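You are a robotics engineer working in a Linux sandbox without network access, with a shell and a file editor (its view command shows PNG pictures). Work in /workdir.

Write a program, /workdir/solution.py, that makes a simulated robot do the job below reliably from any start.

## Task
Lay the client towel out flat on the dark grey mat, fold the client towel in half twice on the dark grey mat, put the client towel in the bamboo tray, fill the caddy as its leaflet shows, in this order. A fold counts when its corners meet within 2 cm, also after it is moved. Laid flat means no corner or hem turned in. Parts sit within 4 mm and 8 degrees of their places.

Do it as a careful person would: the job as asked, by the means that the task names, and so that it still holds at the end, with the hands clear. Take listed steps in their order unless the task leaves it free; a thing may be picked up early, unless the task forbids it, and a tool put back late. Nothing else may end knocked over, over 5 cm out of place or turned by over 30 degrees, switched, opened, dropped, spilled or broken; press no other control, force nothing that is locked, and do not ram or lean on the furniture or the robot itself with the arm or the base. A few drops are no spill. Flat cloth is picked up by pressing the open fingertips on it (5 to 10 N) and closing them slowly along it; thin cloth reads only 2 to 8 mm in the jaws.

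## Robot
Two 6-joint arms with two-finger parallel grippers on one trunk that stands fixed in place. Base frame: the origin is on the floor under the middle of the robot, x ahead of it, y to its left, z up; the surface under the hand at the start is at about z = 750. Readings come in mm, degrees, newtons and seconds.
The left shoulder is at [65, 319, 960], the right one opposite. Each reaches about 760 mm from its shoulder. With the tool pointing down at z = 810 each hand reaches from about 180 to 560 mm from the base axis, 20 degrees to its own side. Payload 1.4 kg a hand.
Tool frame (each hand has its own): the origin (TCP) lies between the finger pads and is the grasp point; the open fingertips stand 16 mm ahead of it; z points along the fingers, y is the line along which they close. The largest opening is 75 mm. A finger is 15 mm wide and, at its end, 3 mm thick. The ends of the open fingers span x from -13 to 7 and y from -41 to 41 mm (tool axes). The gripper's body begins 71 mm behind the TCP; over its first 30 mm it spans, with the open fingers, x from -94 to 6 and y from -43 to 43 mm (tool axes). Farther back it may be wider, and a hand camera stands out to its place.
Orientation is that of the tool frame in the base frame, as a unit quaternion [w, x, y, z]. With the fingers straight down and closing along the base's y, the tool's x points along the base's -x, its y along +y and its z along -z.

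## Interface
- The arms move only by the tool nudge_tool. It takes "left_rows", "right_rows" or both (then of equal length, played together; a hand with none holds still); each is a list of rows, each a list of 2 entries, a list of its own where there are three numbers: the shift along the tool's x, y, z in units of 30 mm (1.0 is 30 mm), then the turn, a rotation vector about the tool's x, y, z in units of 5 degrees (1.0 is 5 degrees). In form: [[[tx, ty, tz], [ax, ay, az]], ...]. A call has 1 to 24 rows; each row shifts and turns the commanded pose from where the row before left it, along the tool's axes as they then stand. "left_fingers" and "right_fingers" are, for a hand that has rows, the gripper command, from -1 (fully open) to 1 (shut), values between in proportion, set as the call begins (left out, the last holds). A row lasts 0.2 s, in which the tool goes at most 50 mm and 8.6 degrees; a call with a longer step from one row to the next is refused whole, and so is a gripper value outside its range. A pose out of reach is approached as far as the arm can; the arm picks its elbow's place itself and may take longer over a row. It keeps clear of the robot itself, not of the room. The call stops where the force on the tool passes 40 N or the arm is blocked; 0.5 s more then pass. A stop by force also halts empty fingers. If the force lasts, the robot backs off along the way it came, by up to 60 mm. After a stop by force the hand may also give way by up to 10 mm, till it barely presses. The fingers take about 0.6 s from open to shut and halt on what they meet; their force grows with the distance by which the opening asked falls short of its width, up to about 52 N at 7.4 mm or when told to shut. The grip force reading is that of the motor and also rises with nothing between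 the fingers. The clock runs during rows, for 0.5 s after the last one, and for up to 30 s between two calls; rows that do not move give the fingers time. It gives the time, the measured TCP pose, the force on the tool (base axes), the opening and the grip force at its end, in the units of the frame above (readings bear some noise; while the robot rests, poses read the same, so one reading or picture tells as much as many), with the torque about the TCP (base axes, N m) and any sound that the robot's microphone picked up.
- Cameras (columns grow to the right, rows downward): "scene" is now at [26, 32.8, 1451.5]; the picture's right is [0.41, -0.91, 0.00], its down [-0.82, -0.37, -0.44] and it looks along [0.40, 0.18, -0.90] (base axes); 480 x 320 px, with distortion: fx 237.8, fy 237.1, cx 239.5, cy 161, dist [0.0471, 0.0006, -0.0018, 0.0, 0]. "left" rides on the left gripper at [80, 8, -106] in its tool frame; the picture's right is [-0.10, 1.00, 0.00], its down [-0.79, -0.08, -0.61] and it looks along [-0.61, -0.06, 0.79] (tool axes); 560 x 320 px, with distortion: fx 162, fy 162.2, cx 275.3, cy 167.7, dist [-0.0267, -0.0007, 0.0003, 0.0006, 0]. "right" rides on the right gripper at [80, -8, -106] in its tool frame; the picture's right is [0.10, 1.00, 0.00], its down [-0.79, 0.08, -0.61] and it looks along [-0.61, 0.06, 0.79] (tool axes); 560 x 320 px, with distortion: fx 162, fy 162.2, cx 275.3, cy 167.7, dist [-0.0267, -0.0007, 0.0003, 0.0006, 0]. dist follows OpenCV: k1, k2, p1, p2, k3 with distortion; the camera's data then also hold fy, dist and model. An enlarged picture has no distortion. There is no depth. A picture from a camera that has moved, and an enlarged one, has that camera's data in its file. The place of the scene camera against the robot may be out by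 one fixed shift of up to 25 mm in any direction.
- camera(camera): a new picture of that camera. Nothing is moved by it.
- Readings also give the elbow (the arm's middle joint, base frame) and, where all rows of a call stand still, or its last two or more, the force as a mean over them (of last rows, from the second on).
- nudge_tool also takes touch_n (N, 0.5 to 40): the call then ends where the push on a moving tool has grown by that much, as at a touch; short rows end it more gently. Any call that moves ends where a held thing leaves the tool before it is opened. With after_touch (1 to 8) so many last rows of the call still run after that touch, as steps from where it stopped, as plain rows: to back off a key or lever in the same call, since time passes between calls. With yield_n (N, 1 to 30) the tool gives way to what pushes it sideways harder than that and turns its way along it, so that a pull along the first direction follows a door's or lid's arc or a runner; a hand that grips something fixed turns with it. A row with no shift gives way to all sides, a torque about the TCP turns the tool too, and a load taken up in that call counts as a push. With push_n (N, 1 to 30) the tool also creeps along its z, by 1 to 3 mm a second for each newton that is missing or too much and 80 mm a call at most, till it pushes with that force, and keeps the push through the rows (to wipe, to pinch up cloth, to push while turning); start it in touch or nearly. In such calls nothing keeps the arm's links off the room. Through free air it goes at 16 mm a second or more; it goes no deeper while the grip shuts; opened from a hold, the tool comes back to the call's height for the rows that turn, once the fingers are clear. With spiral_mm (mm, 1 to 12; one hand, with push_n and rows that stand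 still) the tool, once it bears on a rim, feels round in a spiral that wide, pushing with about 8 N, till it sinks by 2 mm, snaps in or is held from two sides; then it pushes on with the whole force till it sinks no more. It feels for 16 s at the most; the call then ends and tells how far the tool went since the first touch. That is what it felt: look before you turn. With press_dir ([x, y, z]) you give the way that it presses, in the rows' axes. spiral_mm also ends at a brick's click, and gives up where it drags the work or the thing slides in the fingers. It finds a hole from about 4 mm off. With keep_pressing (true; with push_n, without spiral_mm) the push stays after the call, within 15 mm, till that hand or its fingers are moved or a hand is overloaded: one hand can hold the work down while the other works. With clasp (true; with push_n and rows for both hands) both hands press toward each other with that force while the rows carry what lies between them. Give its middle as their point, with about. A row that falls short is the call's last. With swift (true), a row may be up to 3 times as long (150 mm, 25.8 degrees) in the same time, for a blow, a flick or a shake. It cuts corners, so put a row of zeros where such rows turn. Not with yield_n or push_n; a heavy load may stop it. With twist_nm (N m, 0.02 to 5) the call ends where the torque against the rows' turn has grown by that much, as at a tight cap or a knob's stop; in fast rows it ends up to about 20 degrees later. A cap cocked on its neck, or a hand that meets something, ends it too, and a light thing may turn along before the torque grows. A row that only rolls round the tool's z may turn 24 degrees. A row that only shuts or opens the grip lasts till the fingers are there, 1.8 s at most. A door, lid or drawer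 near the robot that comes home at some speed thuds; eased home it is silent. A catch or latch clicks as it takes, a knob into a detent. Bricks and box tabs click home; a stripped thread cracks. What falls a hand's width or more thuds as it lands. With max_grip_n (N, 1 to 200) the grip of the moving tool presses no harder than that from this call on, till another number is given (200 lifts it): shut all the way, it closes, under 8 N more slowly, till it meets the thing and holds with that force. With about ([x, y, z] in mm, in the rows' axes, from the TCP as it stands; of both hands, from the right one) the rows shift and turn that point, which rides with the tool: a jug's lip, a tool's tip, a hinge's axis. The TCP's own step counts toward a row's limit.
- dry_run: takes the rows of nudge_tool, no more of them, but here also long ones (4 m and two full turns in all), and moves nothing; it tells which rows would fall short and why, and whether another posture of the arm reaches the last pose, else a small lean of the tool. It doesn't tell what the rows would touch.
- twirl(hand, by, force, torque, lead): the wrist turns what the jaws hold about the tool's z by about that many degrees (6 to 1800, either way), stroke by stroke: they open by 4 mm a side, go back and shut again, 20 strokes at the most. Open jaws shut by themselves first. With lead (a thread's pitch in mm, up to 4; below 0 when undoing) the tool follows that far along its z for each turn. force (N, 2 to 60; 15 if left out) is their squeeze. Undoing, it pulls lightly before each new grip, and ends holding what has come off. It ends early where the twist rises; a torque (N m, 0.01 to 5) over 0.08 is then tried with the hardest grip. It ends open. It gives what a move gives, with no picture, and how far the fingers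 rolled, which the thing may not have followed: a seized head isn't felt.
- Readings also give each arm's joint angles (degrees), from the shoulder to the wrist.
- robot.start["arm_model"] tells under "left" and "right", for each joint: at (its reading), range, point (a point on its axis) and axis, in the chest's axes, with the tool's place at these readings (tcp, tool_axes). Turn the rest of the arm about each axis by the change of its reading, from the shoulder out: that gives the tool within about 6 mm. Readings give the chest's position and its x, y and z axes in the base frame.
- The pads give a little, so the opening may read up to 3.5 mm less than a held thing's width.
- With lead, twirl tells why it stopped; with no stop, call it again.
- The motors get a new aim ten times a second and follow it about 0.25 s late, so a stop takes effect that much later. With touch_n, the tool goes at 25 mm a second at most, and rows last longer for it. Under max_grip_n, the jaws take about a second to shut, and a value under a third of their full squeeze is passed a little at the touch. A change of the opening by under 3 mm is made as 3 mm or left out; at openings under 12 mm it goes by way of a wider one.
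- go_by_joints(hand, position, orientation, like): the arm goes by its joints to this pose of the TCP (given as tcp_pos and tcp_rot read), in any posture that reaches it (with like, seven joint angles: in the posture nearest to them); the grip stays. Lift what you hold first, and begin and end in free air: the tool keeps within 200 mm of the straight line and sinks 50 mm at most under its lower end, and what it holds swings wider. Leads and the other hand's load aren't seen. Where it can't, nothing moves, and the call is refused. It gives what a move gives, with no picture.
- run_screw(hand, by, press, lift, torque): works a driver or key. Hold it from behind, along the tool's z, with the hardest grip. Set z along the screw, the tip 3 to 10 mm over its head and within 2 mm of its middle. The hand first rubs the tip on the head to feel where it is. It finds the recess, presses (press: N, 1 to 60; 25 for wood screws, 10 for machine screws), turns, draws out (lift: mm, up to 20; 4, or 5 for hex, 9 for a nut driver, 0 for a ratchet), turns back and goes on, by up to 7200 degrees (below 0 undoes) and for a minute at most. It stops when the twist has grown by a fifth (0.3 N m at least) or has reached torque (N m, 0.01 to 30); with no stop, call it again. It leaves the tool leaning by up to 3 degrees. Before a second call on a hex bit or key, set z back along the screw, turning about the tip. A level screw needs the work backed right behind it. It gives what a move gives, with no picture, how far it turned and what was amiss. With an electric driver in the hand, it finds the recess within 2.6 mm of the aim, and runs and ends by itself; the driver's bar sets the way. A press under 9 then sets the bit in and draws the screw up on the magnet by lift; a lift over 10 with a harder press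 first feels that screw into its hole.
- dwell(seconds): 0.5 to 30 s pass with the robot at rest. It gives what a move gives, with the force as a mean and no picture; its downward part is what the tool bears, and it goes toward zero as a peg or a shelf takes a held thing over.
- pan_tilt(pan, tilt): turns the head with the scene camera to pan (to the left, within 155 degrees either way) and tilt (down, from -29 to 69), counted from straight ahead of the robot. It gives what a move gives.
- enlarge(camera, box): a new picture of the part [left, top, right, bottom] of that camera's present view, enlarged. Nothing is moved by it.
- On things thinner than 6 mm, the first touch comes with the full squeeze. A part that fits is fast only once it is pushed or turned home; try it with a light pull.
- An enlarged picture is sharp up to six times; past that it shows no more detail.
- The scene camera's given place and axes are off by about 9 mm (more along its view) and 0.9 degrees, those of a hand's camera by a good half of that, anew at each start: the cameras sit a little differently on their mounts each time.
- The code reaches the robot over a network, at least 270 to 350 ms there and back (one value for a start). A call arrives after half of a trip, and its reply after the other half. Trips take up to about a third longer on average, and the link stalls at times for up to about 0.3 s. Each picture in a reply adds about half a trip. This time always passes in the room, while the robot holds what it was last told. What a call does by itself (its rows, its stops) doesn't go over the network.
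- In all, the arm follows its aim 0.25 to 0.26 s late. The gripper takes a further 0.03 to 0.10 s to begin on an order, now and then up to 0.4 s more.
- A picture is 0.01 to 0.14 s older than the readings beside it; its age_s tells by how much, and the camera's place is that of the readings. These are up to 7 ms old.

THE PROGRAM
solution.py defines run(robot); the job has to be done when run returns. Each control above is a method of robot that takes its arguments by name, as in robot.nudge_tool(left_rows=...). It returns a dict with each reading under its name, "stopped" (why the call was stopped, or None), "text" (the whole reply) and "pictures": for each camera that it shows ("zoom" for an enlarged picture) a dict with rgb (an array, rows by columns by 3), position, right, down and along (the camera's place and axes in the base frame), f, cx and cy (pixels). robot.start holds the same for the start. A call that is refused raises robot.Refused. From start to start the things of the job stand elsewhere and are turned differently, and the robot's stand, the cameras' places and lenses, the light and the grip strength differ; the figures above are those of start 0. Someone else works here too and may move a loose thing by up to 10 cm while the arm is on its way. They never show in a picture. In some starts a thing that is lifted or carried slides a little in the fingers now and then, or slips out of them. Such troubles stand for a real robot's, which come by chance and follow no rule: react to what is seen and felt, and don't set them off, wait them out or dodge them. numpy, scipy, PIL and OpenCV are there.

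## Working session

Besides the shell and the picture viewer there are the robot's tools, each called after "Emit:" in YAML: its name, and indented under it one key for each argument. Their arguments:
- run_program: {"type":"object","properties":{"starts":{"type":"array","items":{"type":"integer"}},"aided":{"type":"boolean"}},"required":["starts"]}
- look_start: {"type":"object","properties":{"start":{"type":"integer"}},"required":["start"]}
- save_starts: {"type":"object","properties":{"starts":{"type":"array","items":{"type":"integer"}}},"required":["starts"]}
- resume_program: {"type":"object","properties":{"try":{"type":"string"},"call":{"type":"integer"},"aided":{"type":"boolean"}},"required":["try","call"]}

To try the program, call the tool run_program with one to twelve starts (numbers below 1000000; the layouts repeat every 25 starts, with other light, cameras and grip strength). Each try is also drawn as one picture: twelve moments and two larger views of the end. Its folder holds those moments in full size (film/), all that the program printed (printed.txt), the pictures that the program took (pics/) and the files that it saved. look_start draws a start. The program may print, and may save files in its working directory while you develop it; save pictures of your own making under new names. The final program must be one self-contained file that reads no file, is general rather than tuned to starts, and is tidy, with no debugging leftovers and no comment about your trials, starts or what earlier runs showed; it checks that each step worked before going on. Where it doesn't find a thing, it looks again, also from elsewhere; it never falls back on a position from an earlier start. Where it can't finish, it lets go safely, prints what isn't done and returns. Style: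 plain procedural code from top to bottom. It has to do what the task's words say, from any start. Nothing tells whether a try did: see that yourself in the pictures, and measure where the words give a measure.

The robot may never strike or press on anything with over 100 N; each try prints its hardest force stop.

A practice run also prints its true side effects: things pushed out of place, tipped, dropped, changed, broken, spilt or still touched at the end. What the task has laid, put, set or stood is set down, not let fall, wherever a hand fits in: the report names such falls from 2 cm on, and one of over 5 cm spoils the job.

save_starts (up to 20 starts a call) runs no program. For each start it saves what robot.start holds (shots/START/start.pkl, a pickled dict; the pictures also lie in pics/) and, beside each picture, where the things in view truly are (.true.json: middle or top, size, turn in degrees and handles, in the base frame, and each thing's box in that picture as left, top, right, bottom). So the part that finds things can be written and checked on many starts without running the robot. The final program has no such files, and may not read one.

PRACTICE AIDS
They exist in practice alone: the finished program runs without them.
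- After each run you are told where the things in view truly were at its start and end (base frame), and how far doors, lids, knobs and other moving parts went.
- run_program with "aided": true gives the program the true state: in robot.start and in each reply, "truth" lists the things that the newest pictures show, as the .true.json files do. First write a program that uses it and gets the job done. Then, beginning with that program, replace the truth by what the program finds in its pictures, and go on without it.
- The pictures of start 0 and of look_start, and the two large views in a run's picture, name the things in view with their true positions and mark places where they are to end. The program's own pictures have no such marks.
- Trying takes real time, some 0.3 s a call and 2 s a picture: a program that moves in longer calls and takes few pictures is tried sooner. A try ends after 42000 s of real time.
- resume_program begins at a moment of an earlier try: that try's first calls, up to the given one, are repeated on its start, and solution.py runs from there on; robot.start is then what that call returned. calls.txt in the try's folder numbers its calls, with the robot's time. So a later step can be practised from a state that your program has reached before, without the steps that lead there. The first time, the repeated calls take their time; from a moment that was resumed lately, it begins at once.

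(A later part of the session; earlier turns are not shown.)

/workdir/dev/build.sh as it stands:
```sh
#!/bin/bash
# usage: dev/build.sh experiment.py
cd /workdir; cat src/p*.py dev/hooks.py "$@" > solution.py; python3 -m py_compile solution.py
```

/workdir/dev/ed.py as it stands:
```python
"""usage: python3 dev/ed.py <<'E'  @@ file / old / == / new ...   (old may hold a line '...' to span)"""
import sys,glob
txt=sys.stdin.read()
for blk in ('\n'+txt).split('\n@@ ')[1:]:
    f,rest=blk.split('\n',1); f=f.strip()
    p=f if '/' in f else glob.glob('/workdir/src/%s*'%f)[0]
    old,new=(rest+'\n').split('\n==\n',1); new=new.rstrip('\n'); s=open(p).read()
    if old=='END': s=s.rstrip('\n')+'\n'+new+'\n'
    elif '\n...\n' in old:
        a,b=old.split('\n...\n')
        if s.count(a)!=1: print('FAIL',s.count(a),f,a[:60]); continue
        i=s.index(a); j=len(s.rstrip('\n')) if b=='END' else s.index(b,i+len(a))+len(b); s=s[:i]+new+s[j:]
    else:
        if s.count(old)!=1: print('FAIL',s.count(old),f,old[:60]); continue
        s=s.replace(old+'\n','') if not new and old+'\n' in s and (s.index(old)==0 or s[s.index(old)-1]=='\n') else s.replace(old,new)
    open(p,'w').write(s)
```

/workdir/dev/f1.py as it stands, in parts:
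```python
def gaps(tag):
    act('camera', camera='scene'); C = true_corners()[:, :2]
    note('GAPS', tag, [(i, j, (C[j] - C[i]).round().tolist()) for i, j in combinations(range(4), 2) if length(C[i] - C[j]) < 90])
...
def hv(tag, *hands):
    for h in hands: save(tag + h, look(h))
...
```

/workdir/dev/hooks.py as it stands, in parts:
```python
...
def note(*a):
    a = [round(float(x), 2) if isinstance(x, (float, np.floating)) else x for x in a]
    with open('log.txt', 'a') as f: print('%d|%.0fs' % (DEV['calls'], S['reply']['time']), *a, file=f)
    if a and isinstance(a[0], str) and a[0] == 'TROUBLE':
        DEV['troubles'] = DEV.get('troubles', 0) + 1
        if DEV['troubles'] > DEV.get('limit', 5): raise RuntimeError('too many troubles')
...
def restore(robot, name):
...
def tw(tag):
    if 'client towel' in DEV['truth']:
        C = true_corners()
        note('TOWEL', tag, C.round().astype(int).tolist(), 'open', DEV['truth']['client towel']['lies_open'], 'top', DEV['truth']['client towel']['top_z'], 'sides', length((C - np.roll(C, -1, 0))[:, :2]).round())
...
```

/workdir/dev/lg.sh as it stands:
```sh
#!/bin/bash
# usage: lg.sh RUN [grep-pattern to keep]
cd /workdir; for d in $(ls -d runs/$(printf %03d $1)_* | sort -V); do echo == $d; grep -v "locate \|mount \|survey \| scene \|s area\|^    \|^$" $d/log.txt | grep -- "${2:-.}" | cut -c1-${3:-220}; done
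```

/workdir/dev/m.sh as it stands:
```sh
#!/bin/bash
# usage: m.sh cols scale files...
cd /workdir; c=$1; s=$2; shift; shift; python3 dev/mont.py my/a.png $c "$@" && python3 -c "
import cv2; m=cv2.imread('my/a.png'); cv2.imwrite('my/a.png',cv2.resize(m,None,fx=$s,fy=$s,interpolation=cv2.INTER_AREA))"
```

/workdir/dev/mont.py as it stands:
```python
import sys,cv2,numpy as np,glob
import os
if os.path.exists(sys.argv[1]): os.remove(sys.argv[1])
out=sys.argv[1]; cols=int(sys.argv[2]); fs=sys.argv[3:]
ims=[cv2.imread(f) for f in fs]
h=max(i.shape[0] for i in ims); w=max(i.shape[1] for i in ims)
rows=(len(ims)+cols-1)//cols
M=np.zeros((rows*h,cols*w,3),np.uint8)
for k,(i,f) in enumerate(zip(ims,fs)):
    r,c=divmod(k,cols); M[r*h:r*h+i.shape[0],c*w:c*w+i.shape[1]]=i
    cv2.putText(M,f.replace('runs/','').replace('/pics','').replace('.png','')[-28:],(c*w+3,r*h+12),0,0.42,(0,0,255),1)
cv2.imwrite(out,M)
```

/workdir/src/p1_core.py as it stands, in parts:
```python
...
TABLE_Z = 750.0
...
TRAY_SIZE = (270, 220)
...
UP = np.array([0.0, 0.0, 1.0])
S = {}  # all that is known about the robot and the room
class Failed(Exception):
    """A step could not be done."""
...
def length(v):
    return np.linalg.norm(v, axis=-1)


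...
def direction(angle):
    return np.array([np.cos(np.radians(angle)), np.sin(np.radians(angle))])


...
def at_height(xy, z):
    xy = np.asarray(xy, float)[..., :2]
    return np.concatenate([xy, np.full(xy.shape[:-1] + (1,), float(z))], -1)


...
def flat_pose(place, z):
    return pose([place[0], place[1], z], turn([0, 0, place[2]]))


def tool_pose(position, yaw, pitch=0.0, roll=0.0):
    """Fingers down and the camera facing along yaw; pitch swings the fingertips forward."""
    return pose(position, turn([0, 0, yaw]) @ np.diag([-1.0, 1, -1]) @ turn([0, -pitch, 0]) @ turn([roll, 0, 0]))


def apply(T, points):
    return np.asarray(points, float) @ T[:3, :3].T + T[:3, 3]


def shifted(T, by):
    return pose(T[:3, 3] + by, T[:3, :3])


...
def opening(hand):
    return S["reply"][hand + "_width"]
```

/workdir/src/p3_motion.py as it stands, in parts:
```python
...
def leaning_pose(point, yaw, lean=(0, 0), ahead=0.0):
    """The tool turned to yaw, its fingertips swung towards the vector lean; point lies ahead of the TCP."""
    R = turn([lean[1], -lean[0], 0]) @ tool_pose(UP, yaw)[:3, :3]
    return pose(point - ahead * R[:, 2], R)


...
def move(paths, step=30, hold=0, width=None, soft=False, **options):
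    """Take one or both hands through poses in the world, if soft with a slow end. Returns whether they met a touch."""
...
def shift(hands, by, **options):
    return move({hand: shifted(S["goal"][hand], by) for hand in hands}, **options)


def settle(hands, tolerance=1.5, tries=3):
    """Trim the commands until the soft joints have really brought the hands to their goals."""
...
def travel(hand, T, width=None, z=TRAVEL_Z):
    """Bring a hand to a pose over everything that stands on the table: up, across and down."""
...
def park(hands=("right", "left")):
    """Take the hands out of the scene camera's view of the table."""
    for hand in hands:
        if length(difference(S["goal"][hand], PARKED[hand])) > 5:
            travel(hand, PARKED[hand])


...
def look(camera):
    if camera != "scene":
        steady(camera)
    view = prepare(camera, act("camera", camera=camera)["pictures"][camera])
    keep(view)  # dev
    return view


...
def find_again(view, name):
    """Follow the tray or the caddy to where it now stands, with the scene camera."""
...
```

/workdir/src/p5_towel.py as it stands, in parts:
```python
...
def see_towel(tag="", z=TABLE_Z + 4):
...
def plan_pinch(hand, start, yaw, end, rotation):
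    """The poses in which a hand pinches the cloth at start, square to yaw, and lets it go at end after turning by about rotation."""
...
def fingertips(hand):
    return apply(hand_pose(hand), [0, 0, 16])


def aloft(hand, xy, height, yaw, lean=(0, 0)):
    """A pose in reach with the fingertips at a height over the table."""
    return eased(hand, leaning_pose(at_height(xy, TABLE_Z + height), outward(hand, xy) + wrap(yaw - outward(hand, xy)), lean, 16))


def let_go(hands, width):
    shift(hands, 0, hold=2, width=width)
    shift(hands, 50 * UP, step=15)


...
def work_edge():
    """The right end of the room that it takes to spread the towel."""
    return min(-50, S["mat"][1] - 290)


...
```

View /workdir/my/a.png

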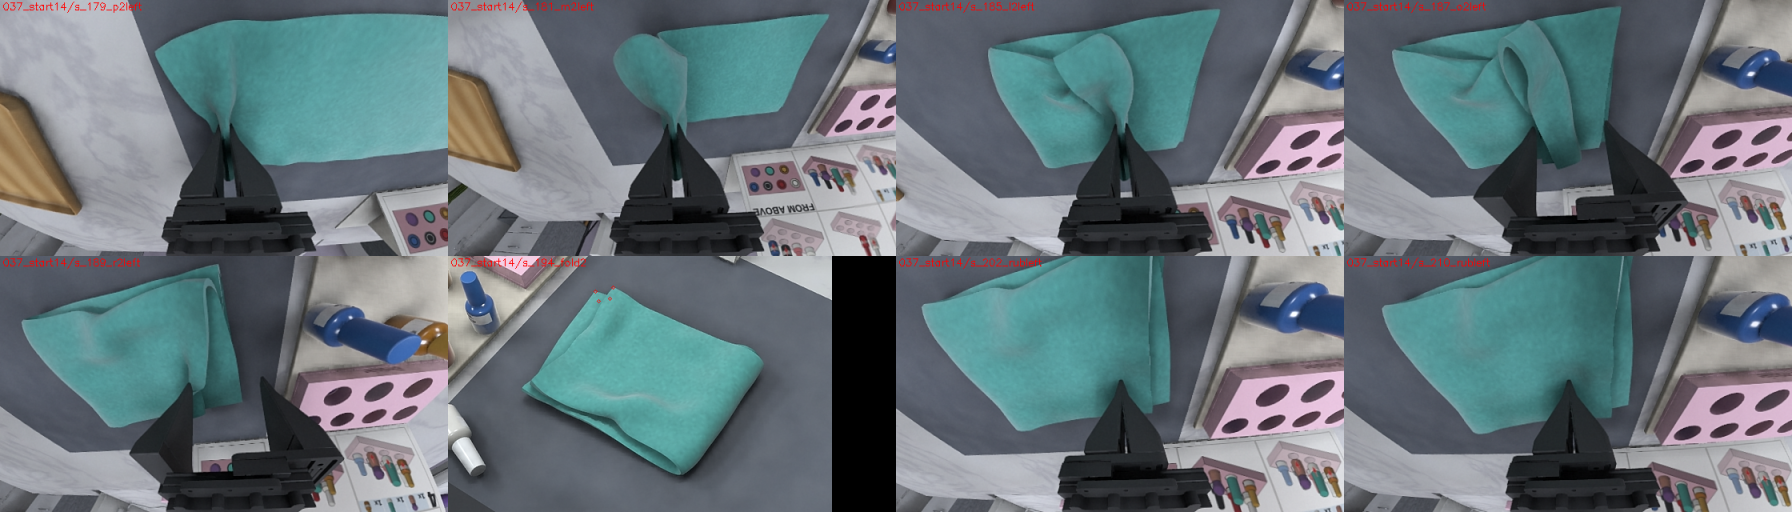

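```bash
cd /workdir && python3 dev/ed.py <<'E'
@@ p5
def slide_tray(place):
...
END
==
def slide_tray(place):
    """Take the tray by one of its long rims, and slide and turn it to a place. It turns most where it is farthest right."""
    def grip(at, z, inward=0):
        return leaning_pose(apply(flat_pose(at, z), [0, 3 + inward - TRAY_SIZE[1] / 2, 0]), at[2], ahead=16)

    S["regions"].pop("tray", None)
    for _ in range(5):
        travel("right", grip(S["tray"], TABLE_Z + 160, 70), width=75)
        find_again(look("right"), "tray")
        if length((S["tray"] - place) * [1, 1, 2]) < 15:
            return
        move({"right": [grip(S["tray"], TABLE_Z + z) for z in (60, 30)]}, width=32, soft=True)
        settle(["right"], 2)
        move({"right": grip(S["tray"], TABLE_Z - 12)}, step=4, touch_n=6)
        z = fingertips("right")[2] + 3
        move({"right": grip(S["tray"], z)}, width=0, hold=4, max_grip_n=200)
        note("tray", S["tray"], place, z, opening("right"))  # dev
        if 1 < opening("right") < 15:
            way = place - S["tray"]
            move({"right": [grip(S["tray"] + way * [k, k, k + np.sign(way[1]) * k * (1 - k)], z) for k in np.linspace(0.1, 1, 10)]}, step=14, hold=1)
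            S["tray"] = np.array(place)
        let_go(["right"], 30)
    raise Failed("the tray could not be slid")


def make_room():
    """Slide the tray off the mat for the time that the towel is spread, and turn it to take the folded towel lengthwise."""
    S["tray_home"] = S["tray"]
    slide_tray(np.array([S["mat"][0], work_edge() - 50 - TRAY_SIZE[0] / 2, 90]))


def frame_around(outline):
    """The middle, the size (across, along) and the yaw of the towel, where it lies about square to the robot."""
    yaw = (cv2.minAreaRect(outline.astype(np.float32))[2] + 45) % 90 - 45
    axes = direction(yaw + np.array([0, 90]))
    local = outline @ axes
    return axes @ (local.min(0) + local.max(0)) / 2, np.ptp(local, axis=0), yaw


def slide_stack(towel, xy):
    """Slide the folded towel to a place under the left fingertips, and set it square."""
    middle, _, yaw = frame_around(towel["outline"])
    travel("left", aloft("left", middle, 50, yaw), width=75)
    settle(["left"], 2)
    move({"left": aloft("left", middle, 14, yaw)}, step=6, hold=1)
    move({"left": aloft("left", xy, 14, 0)}, step=12, hold=1)
    shift(["left"], 50 * UP, step=15)


def load_tray(towel):
    """Pinch the folded towel next to its last fold, draw it over the tray's rim and set it down there."""
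    middle, size, yaw = frame_around(towel["outline"])
    pinch("right", plan_pinch("right", middle + (58 - size[1] / 2) * direction(yaw + 90), yaw, None, 0)[0], 75, 30)
    hv("c1", "right"); gaps("pinched")  # dev
    start, end = fingertips("right")[:2], S["tray"][:2] - [0, size[1] / 2 - 75]
    move({"right": [aloft("right", xy, height, 0) for xy, height in ((start - [0, 50], 58), (end + [0, 25], 58), (end, 22))]}, step=12, soft=True)
    hv("c2", "right"); gaps("carried"); note("w", opening("right"))  # dev
    let_go(["right"], 75)
@@ p5
def pinch(hand, T, width=70):
==
def pinch(hand, T, width=70, thickness=5):
@@ p5
    move({hand: shifted(T, 22 * UP)}, width=width, soft=True)
==
    move({hand: shifted(T, (17 + thickness) * UP)}, width=width, soft=True)
E
cat > dev/r.py <<'E'

def run(robot):
    restore(robot, 'f2')
    try:
        home = S['tray_home']; make_room(); park(); slide_stack(see_towel('in', 765), (381, 95)); park(); gaps('slid')
        load_tray(see_towel('slid', 765)); travel('right', tool_pose(at_height(S['tray'], 950), 0)); hv('in', 'right'); gaps('in'); tw('in'); note(S['tray'])
        slide_tray(home); park(); see_towel('home', 770); gaps('home')
    except Exception:
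        note(traceback.format_exc()[-600:])
E
dev/build.sh dev/f1.py dev/r.py
```

```text
(no output)
```

Emit:
resume_program:
  try: "037_start14"
  call: 196
  aided: true

```text
start 14: the program ran to its end; ended at 548 s after 73 calls; force stops 0; side effects: none; picture: runs/038_start14/film.png
truly, at the start (base frame, mm): client towel middle [292.0, 234.0, 778.0], its own corners [[223.0, 158.0, 753.0], [306.0, 264.0, 753.0], [402.0, 325.0, 753.0], [206.0, 173.0, 775.0]], 18% lying open; dark grey mat top [380.0, 300.0, 750.0], turned -90.0 degrees; bamboo tray top [384.0, -39.0, 754.0], turned -118.0 degrees; manicure caddy middle [455.0, 650.0, 770.0], turned -90.0 degrees; base coat bottle middle [224.0, 488.0, 764.0], turned 0.0 degrees; cherry polish bottle middle [287.0, 572.0, 797.0], turned 179.0 degrees; top coat bottle middle [225.0, 688.0, 797.0], turned 82.0 degrees; nail prep bottle middle [347.0, 562.0, 797.0], turned -108.0 degrees; small oil bottle middle [363.0, 645.0, 797.0], turned 28.0 degrees; hand cream tube middle [220.0, 637.0, 800.0], turned -129.0 degrees; nail dusting brush middle [290.0, 625.0, 796.0], turned -48.0 degrees; bamboo tray middle [384.0, -39.0, 760.0], turned -118.0 degrees; caddy board middle [355.0, 650.0, 754.0], turned -90.0 degrees
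truly, at the end (base frame, mm): client towel middle [404.0, -51.0, 766.0], its own corners [[459.0, -157.0, 769.0], [449.0, -156.0, 762.0], [469.0, -156.0, 758.0], [433.0, -152.0, 773.0]], 27% lying open; dark grey mat top [380.0, 300.0, 750.0], turned -90.0 degrees; bamboo tray top [385.0, -41.0, 754.0], turned -117.0 degrees; manicure caddy middle [455.0, 650.0, 770.0], turned -90.0 degrees; base coat bottle middle [222.0, 487.0, 764.0], turned -22.0 degrees; cherry polish bottle middle [287.0, 572.0, 797.0], turned 179.0 degrees; top coat bottle middle [225.0, 688.0, 797.0], turned 82.0 degrees; nail prep bottle middle [347.0, 562.0, 797.0], turned -108.0 degrees; small oil bottle middle [363.0, 645.0, 797.0], turned 28.0 degrees; hand cream tube middle [220.0, 637.0, 800.0], turned -129.0 degrees; nail dusting brush middle [290.0, 625.0, 796.0], turned -48.0 degrees; caddy board middle [355.0, 650.0, 754.0], turned -90.0 degrees; bamboo tray middle [385.0, -41.0, 760.0], turned -117.0 degrees
```

```bash
cd /workdir; dev/lg.sh 38 . 190 | grep -v swing | tail -n +2; dev/m.sh 3 0.9 $(ls runs/038_*/s_*.png)
```

```text
196|406s restored /workdir/runs/037_start14/cp_f2.pkl 0.2
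198|408s again tray [ 394.7 -260.5  -27.1] [ 395.  -255.   -27.1] 0.66
203|419s tray [ 394.4 -252.5  -27. ] [ 381. -235.   90.] 762.85 3.8
211|434s again tray [ 381. -235.   90.] [ 377.5 -235.    90. ] 0.63
215|440s TOWEL in [[437, 473, 765], [442, 459, 757], [435, 469, 754], [442, 451, 781]] open 0.26 top 788.0 sides [15. 12. 19. 23.]
215|440s SEEN 0.28 [([305, 270], 106), ([459, 277], 105), ([452, 461], 113), ([297, 458], 92)]
225|468s GAPS slid [(0, 1, [4.0, -15.0]), (0, 2, [-2.0, -4.0]), (0, 3, [5.0, -24.0]), (1, 2, [-6.0, 11.0]), (1, 3, [1.0, -9.0]), (2, 3, [7.0, -20.0])]
227|468s TOWEL slid [[447, 207, 766], [452, 192, 757], [445, 203, 754], [453, 183, 778]] open 0.26 top 786.0 sides [16. 13. 21. 25.]
227|468s SEEN 0.28 [([301, 16], 109), ([452, 3], 96), ([449, 206], 117), ([308, 202], 97)]
235|489s pinch right [377.1  60.9 765.9] [-1.7  5.  -0.1] [-2.1 -1.2 16.3] [-2.7 -1.5 12.9] shut [-4.   0.1 13.2] w 14.5
238|490s GAPS pinched [(0, 1, [4.0, -13.0]), (0, 2, [-3.0, -3.0]), (0, 3, [2.0, -28.0]), (1, 2, [-7.0, 10.0]), (1, 3, [-2.0, -15.0]), (2, 3, [5.0, -25.0])]
242|500s GAPS carried [(0, 1, [3.0, -10.0]), (0, 2, [-5.0, 9.0]), (0, 3, [4.0, -28.0]), (1, 2, [-8.0, 19.0]), (1, 3, [1.0, -18.0]), (2, 3, [10.0, -37.0])]
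242|500s w 14.0
249|510s GAPS in [(0, 1, [3.0, -10.0]), (0, 2, [-6.0, 9.0]), (0, 3, [5.0, -26.0]), (1, 2, [-9.0, 19.0]), (1, 3, [2.0, -16.0]), (2, 3, [12.0, -35.0])]
249|510s TOWEL in [[458, -121, 769], [461, -131, 762], [452, -112, 758], [464, -147, 773]] open 0.26 top 790.0 sides [10. 21. 37. 26.]
249|510s [ 376.6 -237.9   89.5]
251|515s again tray [ 376.6 -237.9   89.5] [ 377.5 -235.    89.5] 0.61
256|526s tray [ 376.  -234.9   88.1] [391.5 -54.3 -27.2] 762.89 3.8
264|542s again tray [391.5 -54.3 -27.2] [392.5 -55.  -27.2] 0.62
268|546s TOWEL home [[468, -170, 769], [458, -169, 762], [478, -168, 758], [442, -165, 773]] open 0.27 top 790.0 sides [10. 20. 36. 26.]
268|546s SEEN 0.25 [([468, -169], 105), ([531, -45], 89), ([362, 39], 107), ([292, -75], 97)]
269|546s GAPS home [(0, 1, [-10.0, 1.0]), (0, 2, [10.0, 1.0]), (0, 3, [-26.0, 5.0]), (1, 2, [20.0, 0.0]), (1, 3, [-16.0, 4.0]), (2, 3, [-36.0, 3.0])]
```

View /workdir/my/a.png

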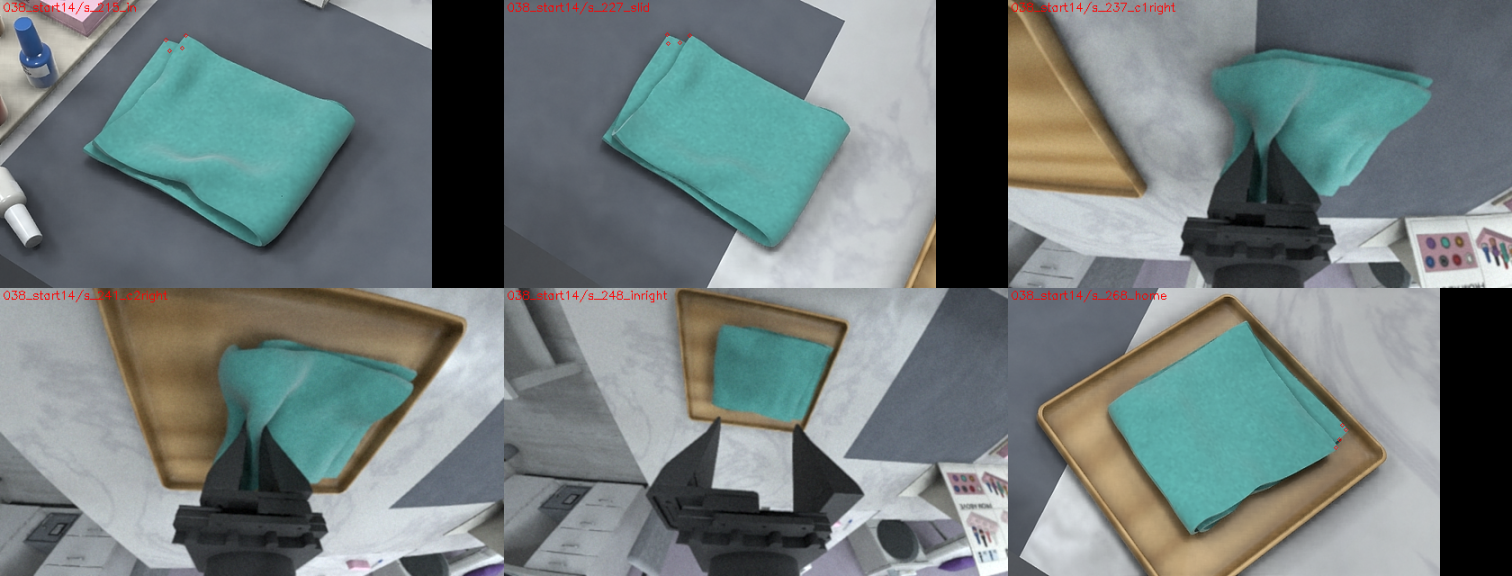

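```bash
cd /workdir && wc -l src/*.py dev/*.py && cat src/p1_core.py src/p3_motion.py
```

```text
   198 src/p1_core.py
   346 src/p2_vision.py
   268 src/p3_motion.py
    40 src/p4_grip.py
   332 src/p5_towel.py
   222 src/p6_sight.py
   296 src/p7_parts.py
    23 src/p9_main.py
    41 dev/c1.py
     7 dev/c1b.py
    13 dev/c2.py
    21 dev/c3.py
    79 dev/cad0.py
    28 dev/cal1.py
    34 dev/cal2.py
    22 dev/cal3.py
    22 dev/cal4.py
     8 dev/cal5.py
    30 dev/cal6.py
    25 dev/cal7.py
    26 dev/d1.py
    29 dev/e1.py
    10 dev/e10.py
    16 dev/e11.py
    14 dev/e12.py
    16 dev/e2.py
    20 dev/e3.py
    26 dev/e4.py
    28 dev/e5.py
    21 dev/e6.py
     6 dev/e7.py
    24 dev/e8.py
    16 dev/e9.py
    16 dev/ed.py
   119 dev/f1.py
    13 dev/grid.py
    73 dev/hooks.py
     9 dev/lay.py
   106 dev/lib0.py
    12 dev/mont.py
     7 dev/montage.py
    62 dev/off.py
    21 dev/plan_all.py
     9 dev/r.py
    15 dev/r1.py
     6 dev/sv.py
    10 dev/t1.py
     7 dev/t10.py
     4 dev/t11.py
    22 dev/t2.py
    15 dev/t3.py
    25 dev/t4.py
     8 dev/t5.py
     6 dev/t6.py
    12 dev/t7.py
    15 dev/t8.py
    20 dev/t9.py
    65 dev/x1.py
    60 dev/x2.py
    37 dev/x3.py
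    70 dev/x4.py
     7 dev/x5.py
     7 dev/x6.py
    16 dev/x7.py
     7 dev/x8.py
    42 dev/x9.py
  3230 total
"""Spread and fold the client towel, lay it in the tray, then fill the manicure caddy.

Lengths are in mm, angles in degrees, poses are 4 x 4 matrices. The "world" frame is the base frame as fixed by
the mat in the scene camera. The arms' readings differ from it; that difference is learnt from the hand cameras.
"""
from itertools import combinations

import cv2
import numpy as np
from scipy.ndimage import gaussian_filter1d, maximum_filter1d, minimum_filter1d
from scipy.optimize import least_squares
from scipy.spatial.transform import Rotation

TABLE_Z = 750.0
BOARD_Z = 758.0
TRAY_Z = 763.5  # where its rounded rim shows as an edge
CADDY_Z = 782.0
HOLE_Z = 764.0
TRAVEL_Z = 900.0
CARRY_Z = 935.0
MAT_SIZE = (390, 470)
TRAY_SIZE = (270, 220)
BOARD_SIZE = (320, 200)
CADDY_SIZE = (184, 98)
HOLE_RADIUS = 15.4
HOLES = np.array([[-69, 24], [-23, 24], [23, 24], [69, 24], [-50, -24], [0, -24], [50, -24]], float)

SIDE = {"left": 1, "right": -1}
JOINT_RANGE = np.array([[-148, 173], [-88, 118], [2, 175], [-88, 88], [2, 178], [-118, 118]], float)
UPPER_ARM, FOREARM, WRIST_LINK = 264.0, 252.3, 74.1
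FINGER = ((16, -8, 3), (-15, -30, 9), (-42, -52, 18), (-71, -94, 30))  # along the tool: z, rear edge x, thickness
UP = np.array([0.0, 0.0, 1.0])

S = {}  # all that is known about the robot and the room


class Failed(Exception):
    """A step could not be done."""


# ---------------------------------------------------------------- geometry

def unit(v):
    v = np.asarray(v, float)
    return v / (np.linalg.norm(v, axis=-1, keepdims=True) + 1e-12)


def length(v):
    return np.linalg.norm(v, axis=-1)


def heading(v):
    return np.degrees(np.arctan2(v[1], v[0]))


def direction(angle):
    return np.array([np.cos(np.radians(angle)), np.sin(np.radians(angle))])


def wrap(angle):
    return (angle + 180) % 360 - 180


def at_height(xy, z):
    xy = np.asarray(xy, float)[..., :2]
    return np.concatenate([xy, np.full(xy.shape[:-1] + (1,), float(z))], -1)


def turn(vector):
    return cv2.Rodrigues(np.radians(np.asarray(vector, float)))[0]


def turn_vector(R):
    return Rotation.from_matrix(R).as_rotvec(degrees=True)


def pose(position, R=None):
    T = np.eye(4)
    T[:3, 3] = position
    if R is not None:
        T[:3, :3] = R
    return T


def flat_pose(place, z):
    return pose([place[0], place[1], z], turn([0, 0, place[2]]))


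def tool_pose(position, yaw, pitch=0.0, roll=0.0):
    """Fingers down and the camera facing along yaw; pitch swings the fingertips forward."""
    return pose(position, turn([0, 0, yaw]) @ np.diag([-1.0, 1, -1]) @ turn([0, -pitch, 0]) @ turn([roll, 0, 0]))


def apply(T, points):
    return np.asarray(points, float) @ T[:3, :3].T + T[:3, 3]


def shifted(T, by):
    return pose(T[:3, 3] + by, T[:3, :3])


def offset(T, change):
    """T shifted by change[:3] and turned about its own origin by change[3:], both in the base's axes."""
    return pose(T[:3, 3] + change[:3], turn(change[3:6]) @ T[:3, :3])


def difference(A, B):
    """The change that takes A to B."""
    return np.r_[B[:3, 3] - A[:3, 3], turn_vector(B[:3, :3] @ A[:3, :3].T)]


# ---------------------------------------------------------------- the arms and the errors of their readings

def solve_arm(hand, T):
    """Joint angles for a tool pose, the room left to their limits (negative: out of reach) and the links' frames."""
    side, R = SIDE[hand], T[:3, :3]
    foot = np.array([60.0, 300 * side, 960])
    wrist = T[:3, 3] - R @ [44.3, 0, 166.3]
    out = unit((wrist - foot) * [1, 1, 0])
    across = np.array([-out[1], out[0], 0])
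    link = unit(R[:, 2] - across * (R[:, 2] @ across))
    link_angle = np.arctan2(link @ out, link[2]) % (2 * np.pi)
    level = out * link[2] - UP * (link @ out)
    shoulder, knuckle = foot + 20 * out, wrist - WRIST_LINK * link
    span = length(knuckle - shoulder)
    bend = np.arccos(np.clip((span ** 2 - UPPER_ARM ** 2 - FOREARM ** 2) / (2 * UPPER_ARM * FOREARM), -1, 1))
    lean = (np.arctan2((knuckle - shoulder) @ out, (knuckle - shoulder)[2])
            - np.arctan2(FOREARM * np.sin(bend), UPPER_ARM + FOREARM * np.cos(bend)))
    swing = np.arccos(np.clip(-side * R[:, 2] @ across, -1, 1))
    spin = side * np.arctan2(level @ R[:, 1], level @ R[:, 0])
    joints = np.degrees([-side * np.arctan2(out[1], out[0]), lean, bend, link_angle - lean - bend, swing, spin])
    joints += [0, 0, 13.76, -13.76, 0, 0]
    room = min((joints - JOINT_RANGE[:, 0]).min(), (JOINT_RANGE[:, 1] - joints).min(), UPPER_ARM + FOREARM - span)
    elbow = shoulder + UPPER_ARM * (out * np.sin(lean) + UP * np.cos(lean))
    frames = [(foot, np.array([[1.0, 0, 0], [0, 0, -1], [0, 1, 0]]))]
    for origin, angle in ((shoulder, 0), (elbow, lean), (knuckle, lean + bend)):
        frames.append((origin, np.c_[out, across, UP] @ turn([0, np.degrees(angle), 0])))
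    frames += [(wrist, np.c_[link, level, across]), (wrist, R[:, [1, 2, 0]])]
    return joints, room, frames


def error_terms(hand, T):
    """How a typical flaw of each link would displace the tool at the read pose T (each joint turns about y)."""
    joints, _, frames = solve_arm(hand, T)
    blocks = []
    for (origin, R), shift, tilt, zero in zip(frames, (20, 3, 3, 3, 2, 2), (1, .5, .5, .5, .5, .8), (2, 1.5, 1.5, 3, 2, 2)):
        axes = R * [tilt, zero, tilt]
        lever = np.radians(np.cross(axes.T, T[:3, 3] - origin).T)
        blocks.append(np.block([[R * shift, lever], [np.zeros((3, 3)), axes]]))
    return joints, np.hstack(blocks)


def error_covariance(a, b):
    nearness = np.exp(-0.5 * np.sum(((a[0] - b[0]) / [30, 30, 40, 40, 40, 90]) ** 2))
    play = np.array([.6, .6, .4, .12, .12, .15]) * (a is b)
    return a[1] @ b[1].T + np.diag(nearness * np.array([2, 2, 2, .25, .25, .25]) ** 2 + play ** 2)


def learn_error(hand, T, weights, values):
    """Add a sighting: at the read pose T, weights @ error = values, with noise of unit size."""
    seen = S["sightings"][hand]
    seen.append((error_terms(hand, T), weights, values))
    K = np.block([[wa @ error_covariance(a, b) @ wb.T for b, wb, _ in seen] for a, wa, _ in seen])
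    S["error_fit"][hand] = np.linalg.inv(K + np.eye(len(K))), np.concatenate([v for _, _, v in seen])


def expected_error(hand, T):
    """Mean and covariance of the change from the read pose T to the pose in the world."""
    here, seen = error_terms(hand, T), S["sightings"][hand]
    if not seen:
        return np.zeros(6), error_covariance(here, here)
    inverse, values = S["error_fit"][hand]
    k = np.hstack([error_covariance(here, there) @ weights.T for there, weights, _ in seen])
    gain = k @ inverse
    return gain @ values, error_covariance(here, here) - gain @ k.T


def to_world(hand, T):
    return offset(T, expected_error(hand, T)[0])


def to_reading(hand, T):
    guess = offset(T, -expected_error(hand, T)[0])
    return offset(T, -expected_error(hand, guess)[0])


def read_pose(hand):
    w, x, y, z = S["reply"][hand + "_tcp_rot"]
    return pose(S["reply"][hand + "_tcp_pos"], Rotation.from_quat([x, y, z, w]).as_matrix())


def hand_pose(hand):
    return to_world(hand, read_pose(hand))


def opening(hand):
    return S["reply"][hand + "_width"]


# ---------------------------------------------------------------- moving the arms

def act(control, **arguments):
    reply = getattr(S["robot"], control)(**arguments)
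    if "left_tcp_pos" in reply:
        S["reply"] = reply
    record(control, arguments, reply)  # dev
    return reply


def outward(hand, position):
    """The heading from an arm's foot to a position."""
    return heading(np.asarray(position)[:2] - [60, 300 * SIDE[hand]])


def leaning_pose(point, yaw, lean=(0, 0), ahead=0.0):
    """The tool turned to yaw, its fingertips swung towards the vector lean; point lies ahead of the TCP."""
    R = turn([lean[1], -lean[0], 0]) @ tool_pose(UP, yaw)[:3, :3]
    return pose(point - ahead * R[:, 2], R)


def yaw_and_lean(hand, T):
    """The reverse of leaning_pose, with the yaw counted as the wrist has to turn."""
    lean = unit(T[:2, 2]) * np.degrees(np.arccos(np.clip(-T[2, 2], -1, 1)))
    out = outward(hand, T[:3, 3])
    return np.r_[out + wrap(heading(-turn([-lean[1], lean[0], 0]) @ T[:3, 0]) - out), lean]


def blend(hand, A, B, share):
    angles = (1 - share) * yaw_and_lean(hand, A) + share * yaw_and_lean(hand, B)
    return leaning_pose((1 - share) * A[:3, 3] + share * B[:3, 3], angles[0], angles[1:])


def in_reach(hand, T, margin=3.0):
    return solve_arm(hand, to_reading(hand, T))[1] > margin


def lean_until(hand, T, good):
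    """T, leaning outward about the fingertips as far as it takes to become good."""
    yaw, *lean = yaw_and_lean(hand, T)
    tip = apply(T, [0, 0, 16])
    out = outward(hand, tip)
    for extra in range(85):
        T = leaning_pose(tip, np.clip(yaw, out - 125 + extra, out + 125 - extra), lean + extra * direction(out), 16)
        if good(T):
            return T
    raise Failed("the %s arm cannot reach that far" % hand)


def eased(hand, T):
    error = expected_error(hand, T)[0]
    return lean_until(hand, T, lambda P: solve_arm(hand, offset(P, -error))[1] > 3)


def plan_rows(paths, step, soft):
    """The commanded poses, row by row, that take the hands through their poses in the world together."""
    aims = {hand: [S["aim"][hand]] for hand in paths}
    for goals in zip(*paths.values()):
        legs = {hand: (aims[hand][-1], offset(to_reading(hand, T), S["trim"][hand])) for hand, T in zip(paths, goals)}
        count = int(max(max(length(B[:3, 3] - A[:3, 3]) / step, length(yaw_and_lean(hand, B) - yaw_and_lean(hand, A)) / 5.5)
                        for hand, (A, B) in legs.items())) + 1
        for hand, (A, B) in legs.items():
            aims[hand] += [lean_until(hand, blend(hand, A, B, (k + 1) / count), lambda T: solve_arm(hand, T)[1] > -0.5)
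                           for k in range(count)]
    last = max(length(poses[-1][:3, 3] - poses[-2][:3, 3]) for poses in aims.values())
    while soft and last > 0.8:
        last /= 2
        for hand, poses in aims.items():
            poses.insert(-1, blend(hand, poses[-2], poses[-1], 0.5))
    return aims


def move(paths, step=30, hold=0, width=None, soft=False, **options):
    """Take one or both hands through poses in the world, if soft with a slow end. Returns whether they met a touch."""
    paths = {hand: path if isinstance(path, list) else [path] for hand, path in paths.items()}
    aims = {hand: poses + poses[-1:] * hold for hand, poses in plan_rows(paths, step, soft).items()}
    S["goal"].update({hand: path[-1] for hand, path in paths.items()})
    for first in range(0, min(map(len, aims.values())) - 1, 24):
        arguments = dict(options)
        for hand in aims:
            part = aims[hand][first:first + 25]
            steps = [np.linalg.inv(A) @ B for A, B in zip(part, part[1:])]
            arguments[hand + "_rows"] = [[(D[:3, 3] / 30).tolist(), (turn_vector(D[:3, :3]) / 5).tolist()] for D in steps]
            if width is not None:
                arguments[hand + "_fingers"] = float(1 - width / 37.5)
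        reply = act("nudge_tool", **arguments)
        for hand in aims:
            part = aims[hand][first:first + 25]
            S["aim"][hand] = part[-1]
            if reply["stopped"] or "push_n" in options or "out of reach" in reply["text"]:
                follow_stop(hand, part)
        if reply["stopped"]:
            if "as much as was asked" not in reply["stopped"] and "spiral_mm" not in options:
                raise Failed("a move was stopped: " + reply["stopped"])
            return True
    return False


def follow_stop(hand, aims):
    """Work out where the commanded pose has ended up when a call did not simply play its rows."""
    here = read_pose(hand)
    near = min((blend(hand, A, B, share) for A, B in zip(aims, aims[1:]) for share in (0, .25, .5, .75, 1)),
               key=lambda T: length(difference(T, here)))
    S["aim"][hand] = shifted(near, UP * (here[2, 3] - near[2, 3]))
    S["goal"][hand] = to_world(hand, offset(S["aim"][hand], -S["trim"][hand]))
    S["adrift"][hand] = True


def shift(hands, by, **options):
    return move({hand: shifted(S["goal"][hand], by) for hand in hands}, **options)


def settle(hands, tolerance=1.5, tries=3):
    """Trim the commands until the soft joints have really brought the hands to their goals."""
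    for _ in range(tries):
        misses = {hand: difference(hand_pose(hand), S["goal"][hand]) for hand in hands}
        off = [hand for hand in hands if length(misses[hand][:3]) > tolerance or length(misses[hand][3:]) > 1.5 * tolerance]
        if not off:
            return
        for hand in off:
            S["trim"][hand] = np.clip(S["trim"][hand] + 0.9 * misses[hand], -TRIM_LIMIT, TRIM_LIMIT)
        shift(off, 0, hold=1)


def steady(hand):
    """Give a far stretched arm time to stop swinging."""
    for _ in range(3 if S["reply"][hand + "_joint angles"][3] < 72 else 0):
        before = read_pose(hand)
        act("dwell", seconds=0.5)
        if length(difference(before, read_pose(hand))[:3]) < 0.4:
            return
        note("      swinging", difference(before, read_pose(hand))[:3], S["reply"][hand + "_joint angles"])  # dev


def come_down(hand, T, point, tolerance):
    """Bring a point of the tool exactly to its place. The same run-in is repeated, so that friction acts the same each time."""
    for gain in (1, 0.7, 0.5, 0):
        if S["goal"][hand][2, 3] < T[2, 3] + 8:
            move({hand: shifted(T, 12 * UP)}, step=7)
        move({hand: [shifted(T, z * UP) for z in (8, 4, 0)]}, step=14, soft=True)
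        steady(hand)
        miss = apply(T, point) - apply(hand_pose(hand), point)
        note("   come", -miss, true_miss())  # dev
        if length(miss * [1, 1, 0.5]) < tolerance:
            return
        if length(miss) > 14:
            raise Failed("something is in the %s hand's way" % hand)
        S["trim"][hand] = np.clip(S["trim"][hand] + gain * difference(hand_pose(hand), T), -TRIM_LIMIT, TRIM_LIMIT)


def travel(hand, T, width=None, z=TRAVEL_Z):
    """Bring a hand to a pose over everything that stands on the table: up, across and down."""
    start = S["goal"][hand]
    S["trim"][hand] = np.zeros(6)
    if start[2, 3] < z - 1:
        move({hand: raised(hand, start, z)})
    if S["adrift"][hand]:
        x, y, z, w = Rotation.from_matrix(S["aim"][hand][:3, :3]).as_quat()
        act("go_by_joints", hand=hand, position=S["aim"][hand][:3, 3].tolist(), orientation=[w, x, y, z],
            like=S["reply"][hand + "_joint angles"])
        S["adrift"][hand] = False
    start, above = S["goal"][hand], raised(hand, T, z)
    foot, path = np.array([60, 300 * SIDE[hand]]), []
    for share in np.linspace(0, 1, 2 + int(abs(outward(hand, above[:3, 3]) - outward(hand, start[:3, 3])) / 25))[1:]:
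        angle, radius = ((1 - share) * a + share * b for a, b in ([outward(hand, P[:3, 3]) for P in (start, above)],
                                                                  [length(P[:2, 3] - foot) for P in (start, above)]))
        path.append(blend(hand, start, above, share))
        path[-1][:2, 3] = foot + radius * direction(angle)
    move({hand: [eased(hand, P) for P in path + [T]]}, step=42, width=width, soft=True)


def raised(hand, T, z):
    return eased(hand, shifted(T, UP * max(0, z - T[2, 3])))


def drawn_back(T, z):
    """T drawn back along the fingers to a height, so that the hand's camera has T's place in view."""
    rise = max(0, z - T[2, 3])
    back = -T[:2, 2] * rise / max(-T[2, 2], 0.3)
    return shifted(T, at_height(unit(back) * min(length(back), 70), rise))


def park(hands=("right", "left")):
    """Take the hands out of the scene camera's view of the table."""
    for hand in hands:
        if length(difference(S["goal"][hand], PARKED[hand])) > 5:
            travel(hand, PARKED[hand])


TRIM_LIMIT = np.array([15, 15, 15, 3, 3, 3])
PARKED = {"left": tool_pose([60, 620, 980], 90), "right": tool_pose([290, -330, 980], 0)}


# ---------------------------------------------------------------- looking

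def look(camera):
    if camera != "scene":
        steady(camera)
    view = prepare(camera, act("camera", camera=camera)["pictures"][camera])
    keep(view)  # dev
    return view


def zoom(view, points, least=0):
    """An enlarged picture of the part of a view that holds the points."""
    size = np.array(view["rgb"].shape[1::-1])
    pixels = np.clip(project(view, np.reshape(points, (-1, 3))), 0, size)
    half = size / 2 * np.clip(max((np.ptp(pixels, axis=0) / size).max(), least / size[0]), 1 / 6, 1)
    middle = np.clip((pixels.min(0) + pixels.max(0)) / 2, half, size - half)
    reply = act("enlarge", camera=view["camera"], box=[int(v) for v in np.r_[middle - half, middle + half]])
    close = prepare(view["camera"], reply["pictures"]["zoom"])
    keep(close)  # dev
    return close


def box_around(name, margin):
    points, _, z = RIMS[name]
    return apply(flat_pose(S[name], z), at_height(SQUARE * (points[:, :2].max(0) + margin), 0))


SQUARE = np.array([[-1.0, -1], [1, -1], [1, 1], [-1, 1]])


def survey_table():
    """Find the mat, the tray and the caddy with the scene camera, and correct that camera by them."""
    park()
    for pan, tilt in ((32, 56), (24, 52), (40, 58), (30, 62)):
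        act("pan_tilt", pan=pan, tilt=tilt)
        view, scores = look("scene"), []
        for name, yaws, cell, band in (("mat", range(-10, 11), 3, 8), ("tray", range(-90, 90, 3), 3, 6),
                                       ("caddy", range(-180, 180, 4), 2.5, 5)):
            S[name], score = search_flat(view, name, yaws, cell, band)
            scores.append(score)
        note("survey", S["mat"], S["tray"], S["caddy"], np.array(scores) * 100)  # dev
        if min(scores) > 0.2 and fit_scene_camera([zoom(view, box_around(name, 25)) for name in ("mat", "tray", "caddy")]):
            map_regions(prepare("scene", view))
            return
    raise Failed("the mat, the tray and the caddy were not all found")


def find_again(view, name):
    """Follow the tray or the caddy to where it now stands, with the scene camera."""
    place, score = search_flat(view, name, S[name][2] + np.arange(-60, 61, 4), 2.5, 5)
    note("again", name, S[name], place, score)  # dev
    if score < 0.15:
        raise Failed("the %s is not in sight" % name)
    S[name] = place
    close = zoom(view, box_around(name, 25))
    S[name] = place + fit_edges([close], lambda change: (close["pose"], {name: place + change}),
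                                np.diag([5.0, 5, 3]) ** 2, (9, 6, 4, 3))[0]


def calibrate_hand(hand, stations):
    """Take pictures from several poses over the mat to learn the camera's seat and the arm's errors."""
    views, changes = [], []
    for x, y, z, yaw, pitch in stations:
        travel(hand, tool_pose([x, y, z], yaw, pitch), width=75)
        views.append(look(hand))
        changes.append(fit_camera_mount(zoom(views[-1], hand_pose(hand)[:3, 3], least=170), opening(hand)))
    changes = np.array([change for change in changes if change is not None])
    if len(changes) == 0:
        raise Failed("the %s hand's fingertips do not show" % hand)
    agreeing = max((changes[length(changes - change) < 3] for change in changes), key=len)
    S["mount"][hand] = offset(S["given_mount"][hand], np.median(agreeing, 0))
    views.sort(key=lambda view: -fit_hand(view)[0])
    if sum(locate_hand(view) for view in views) < 150:
        raise Failed("the %s hand could not be located" % hand)
```

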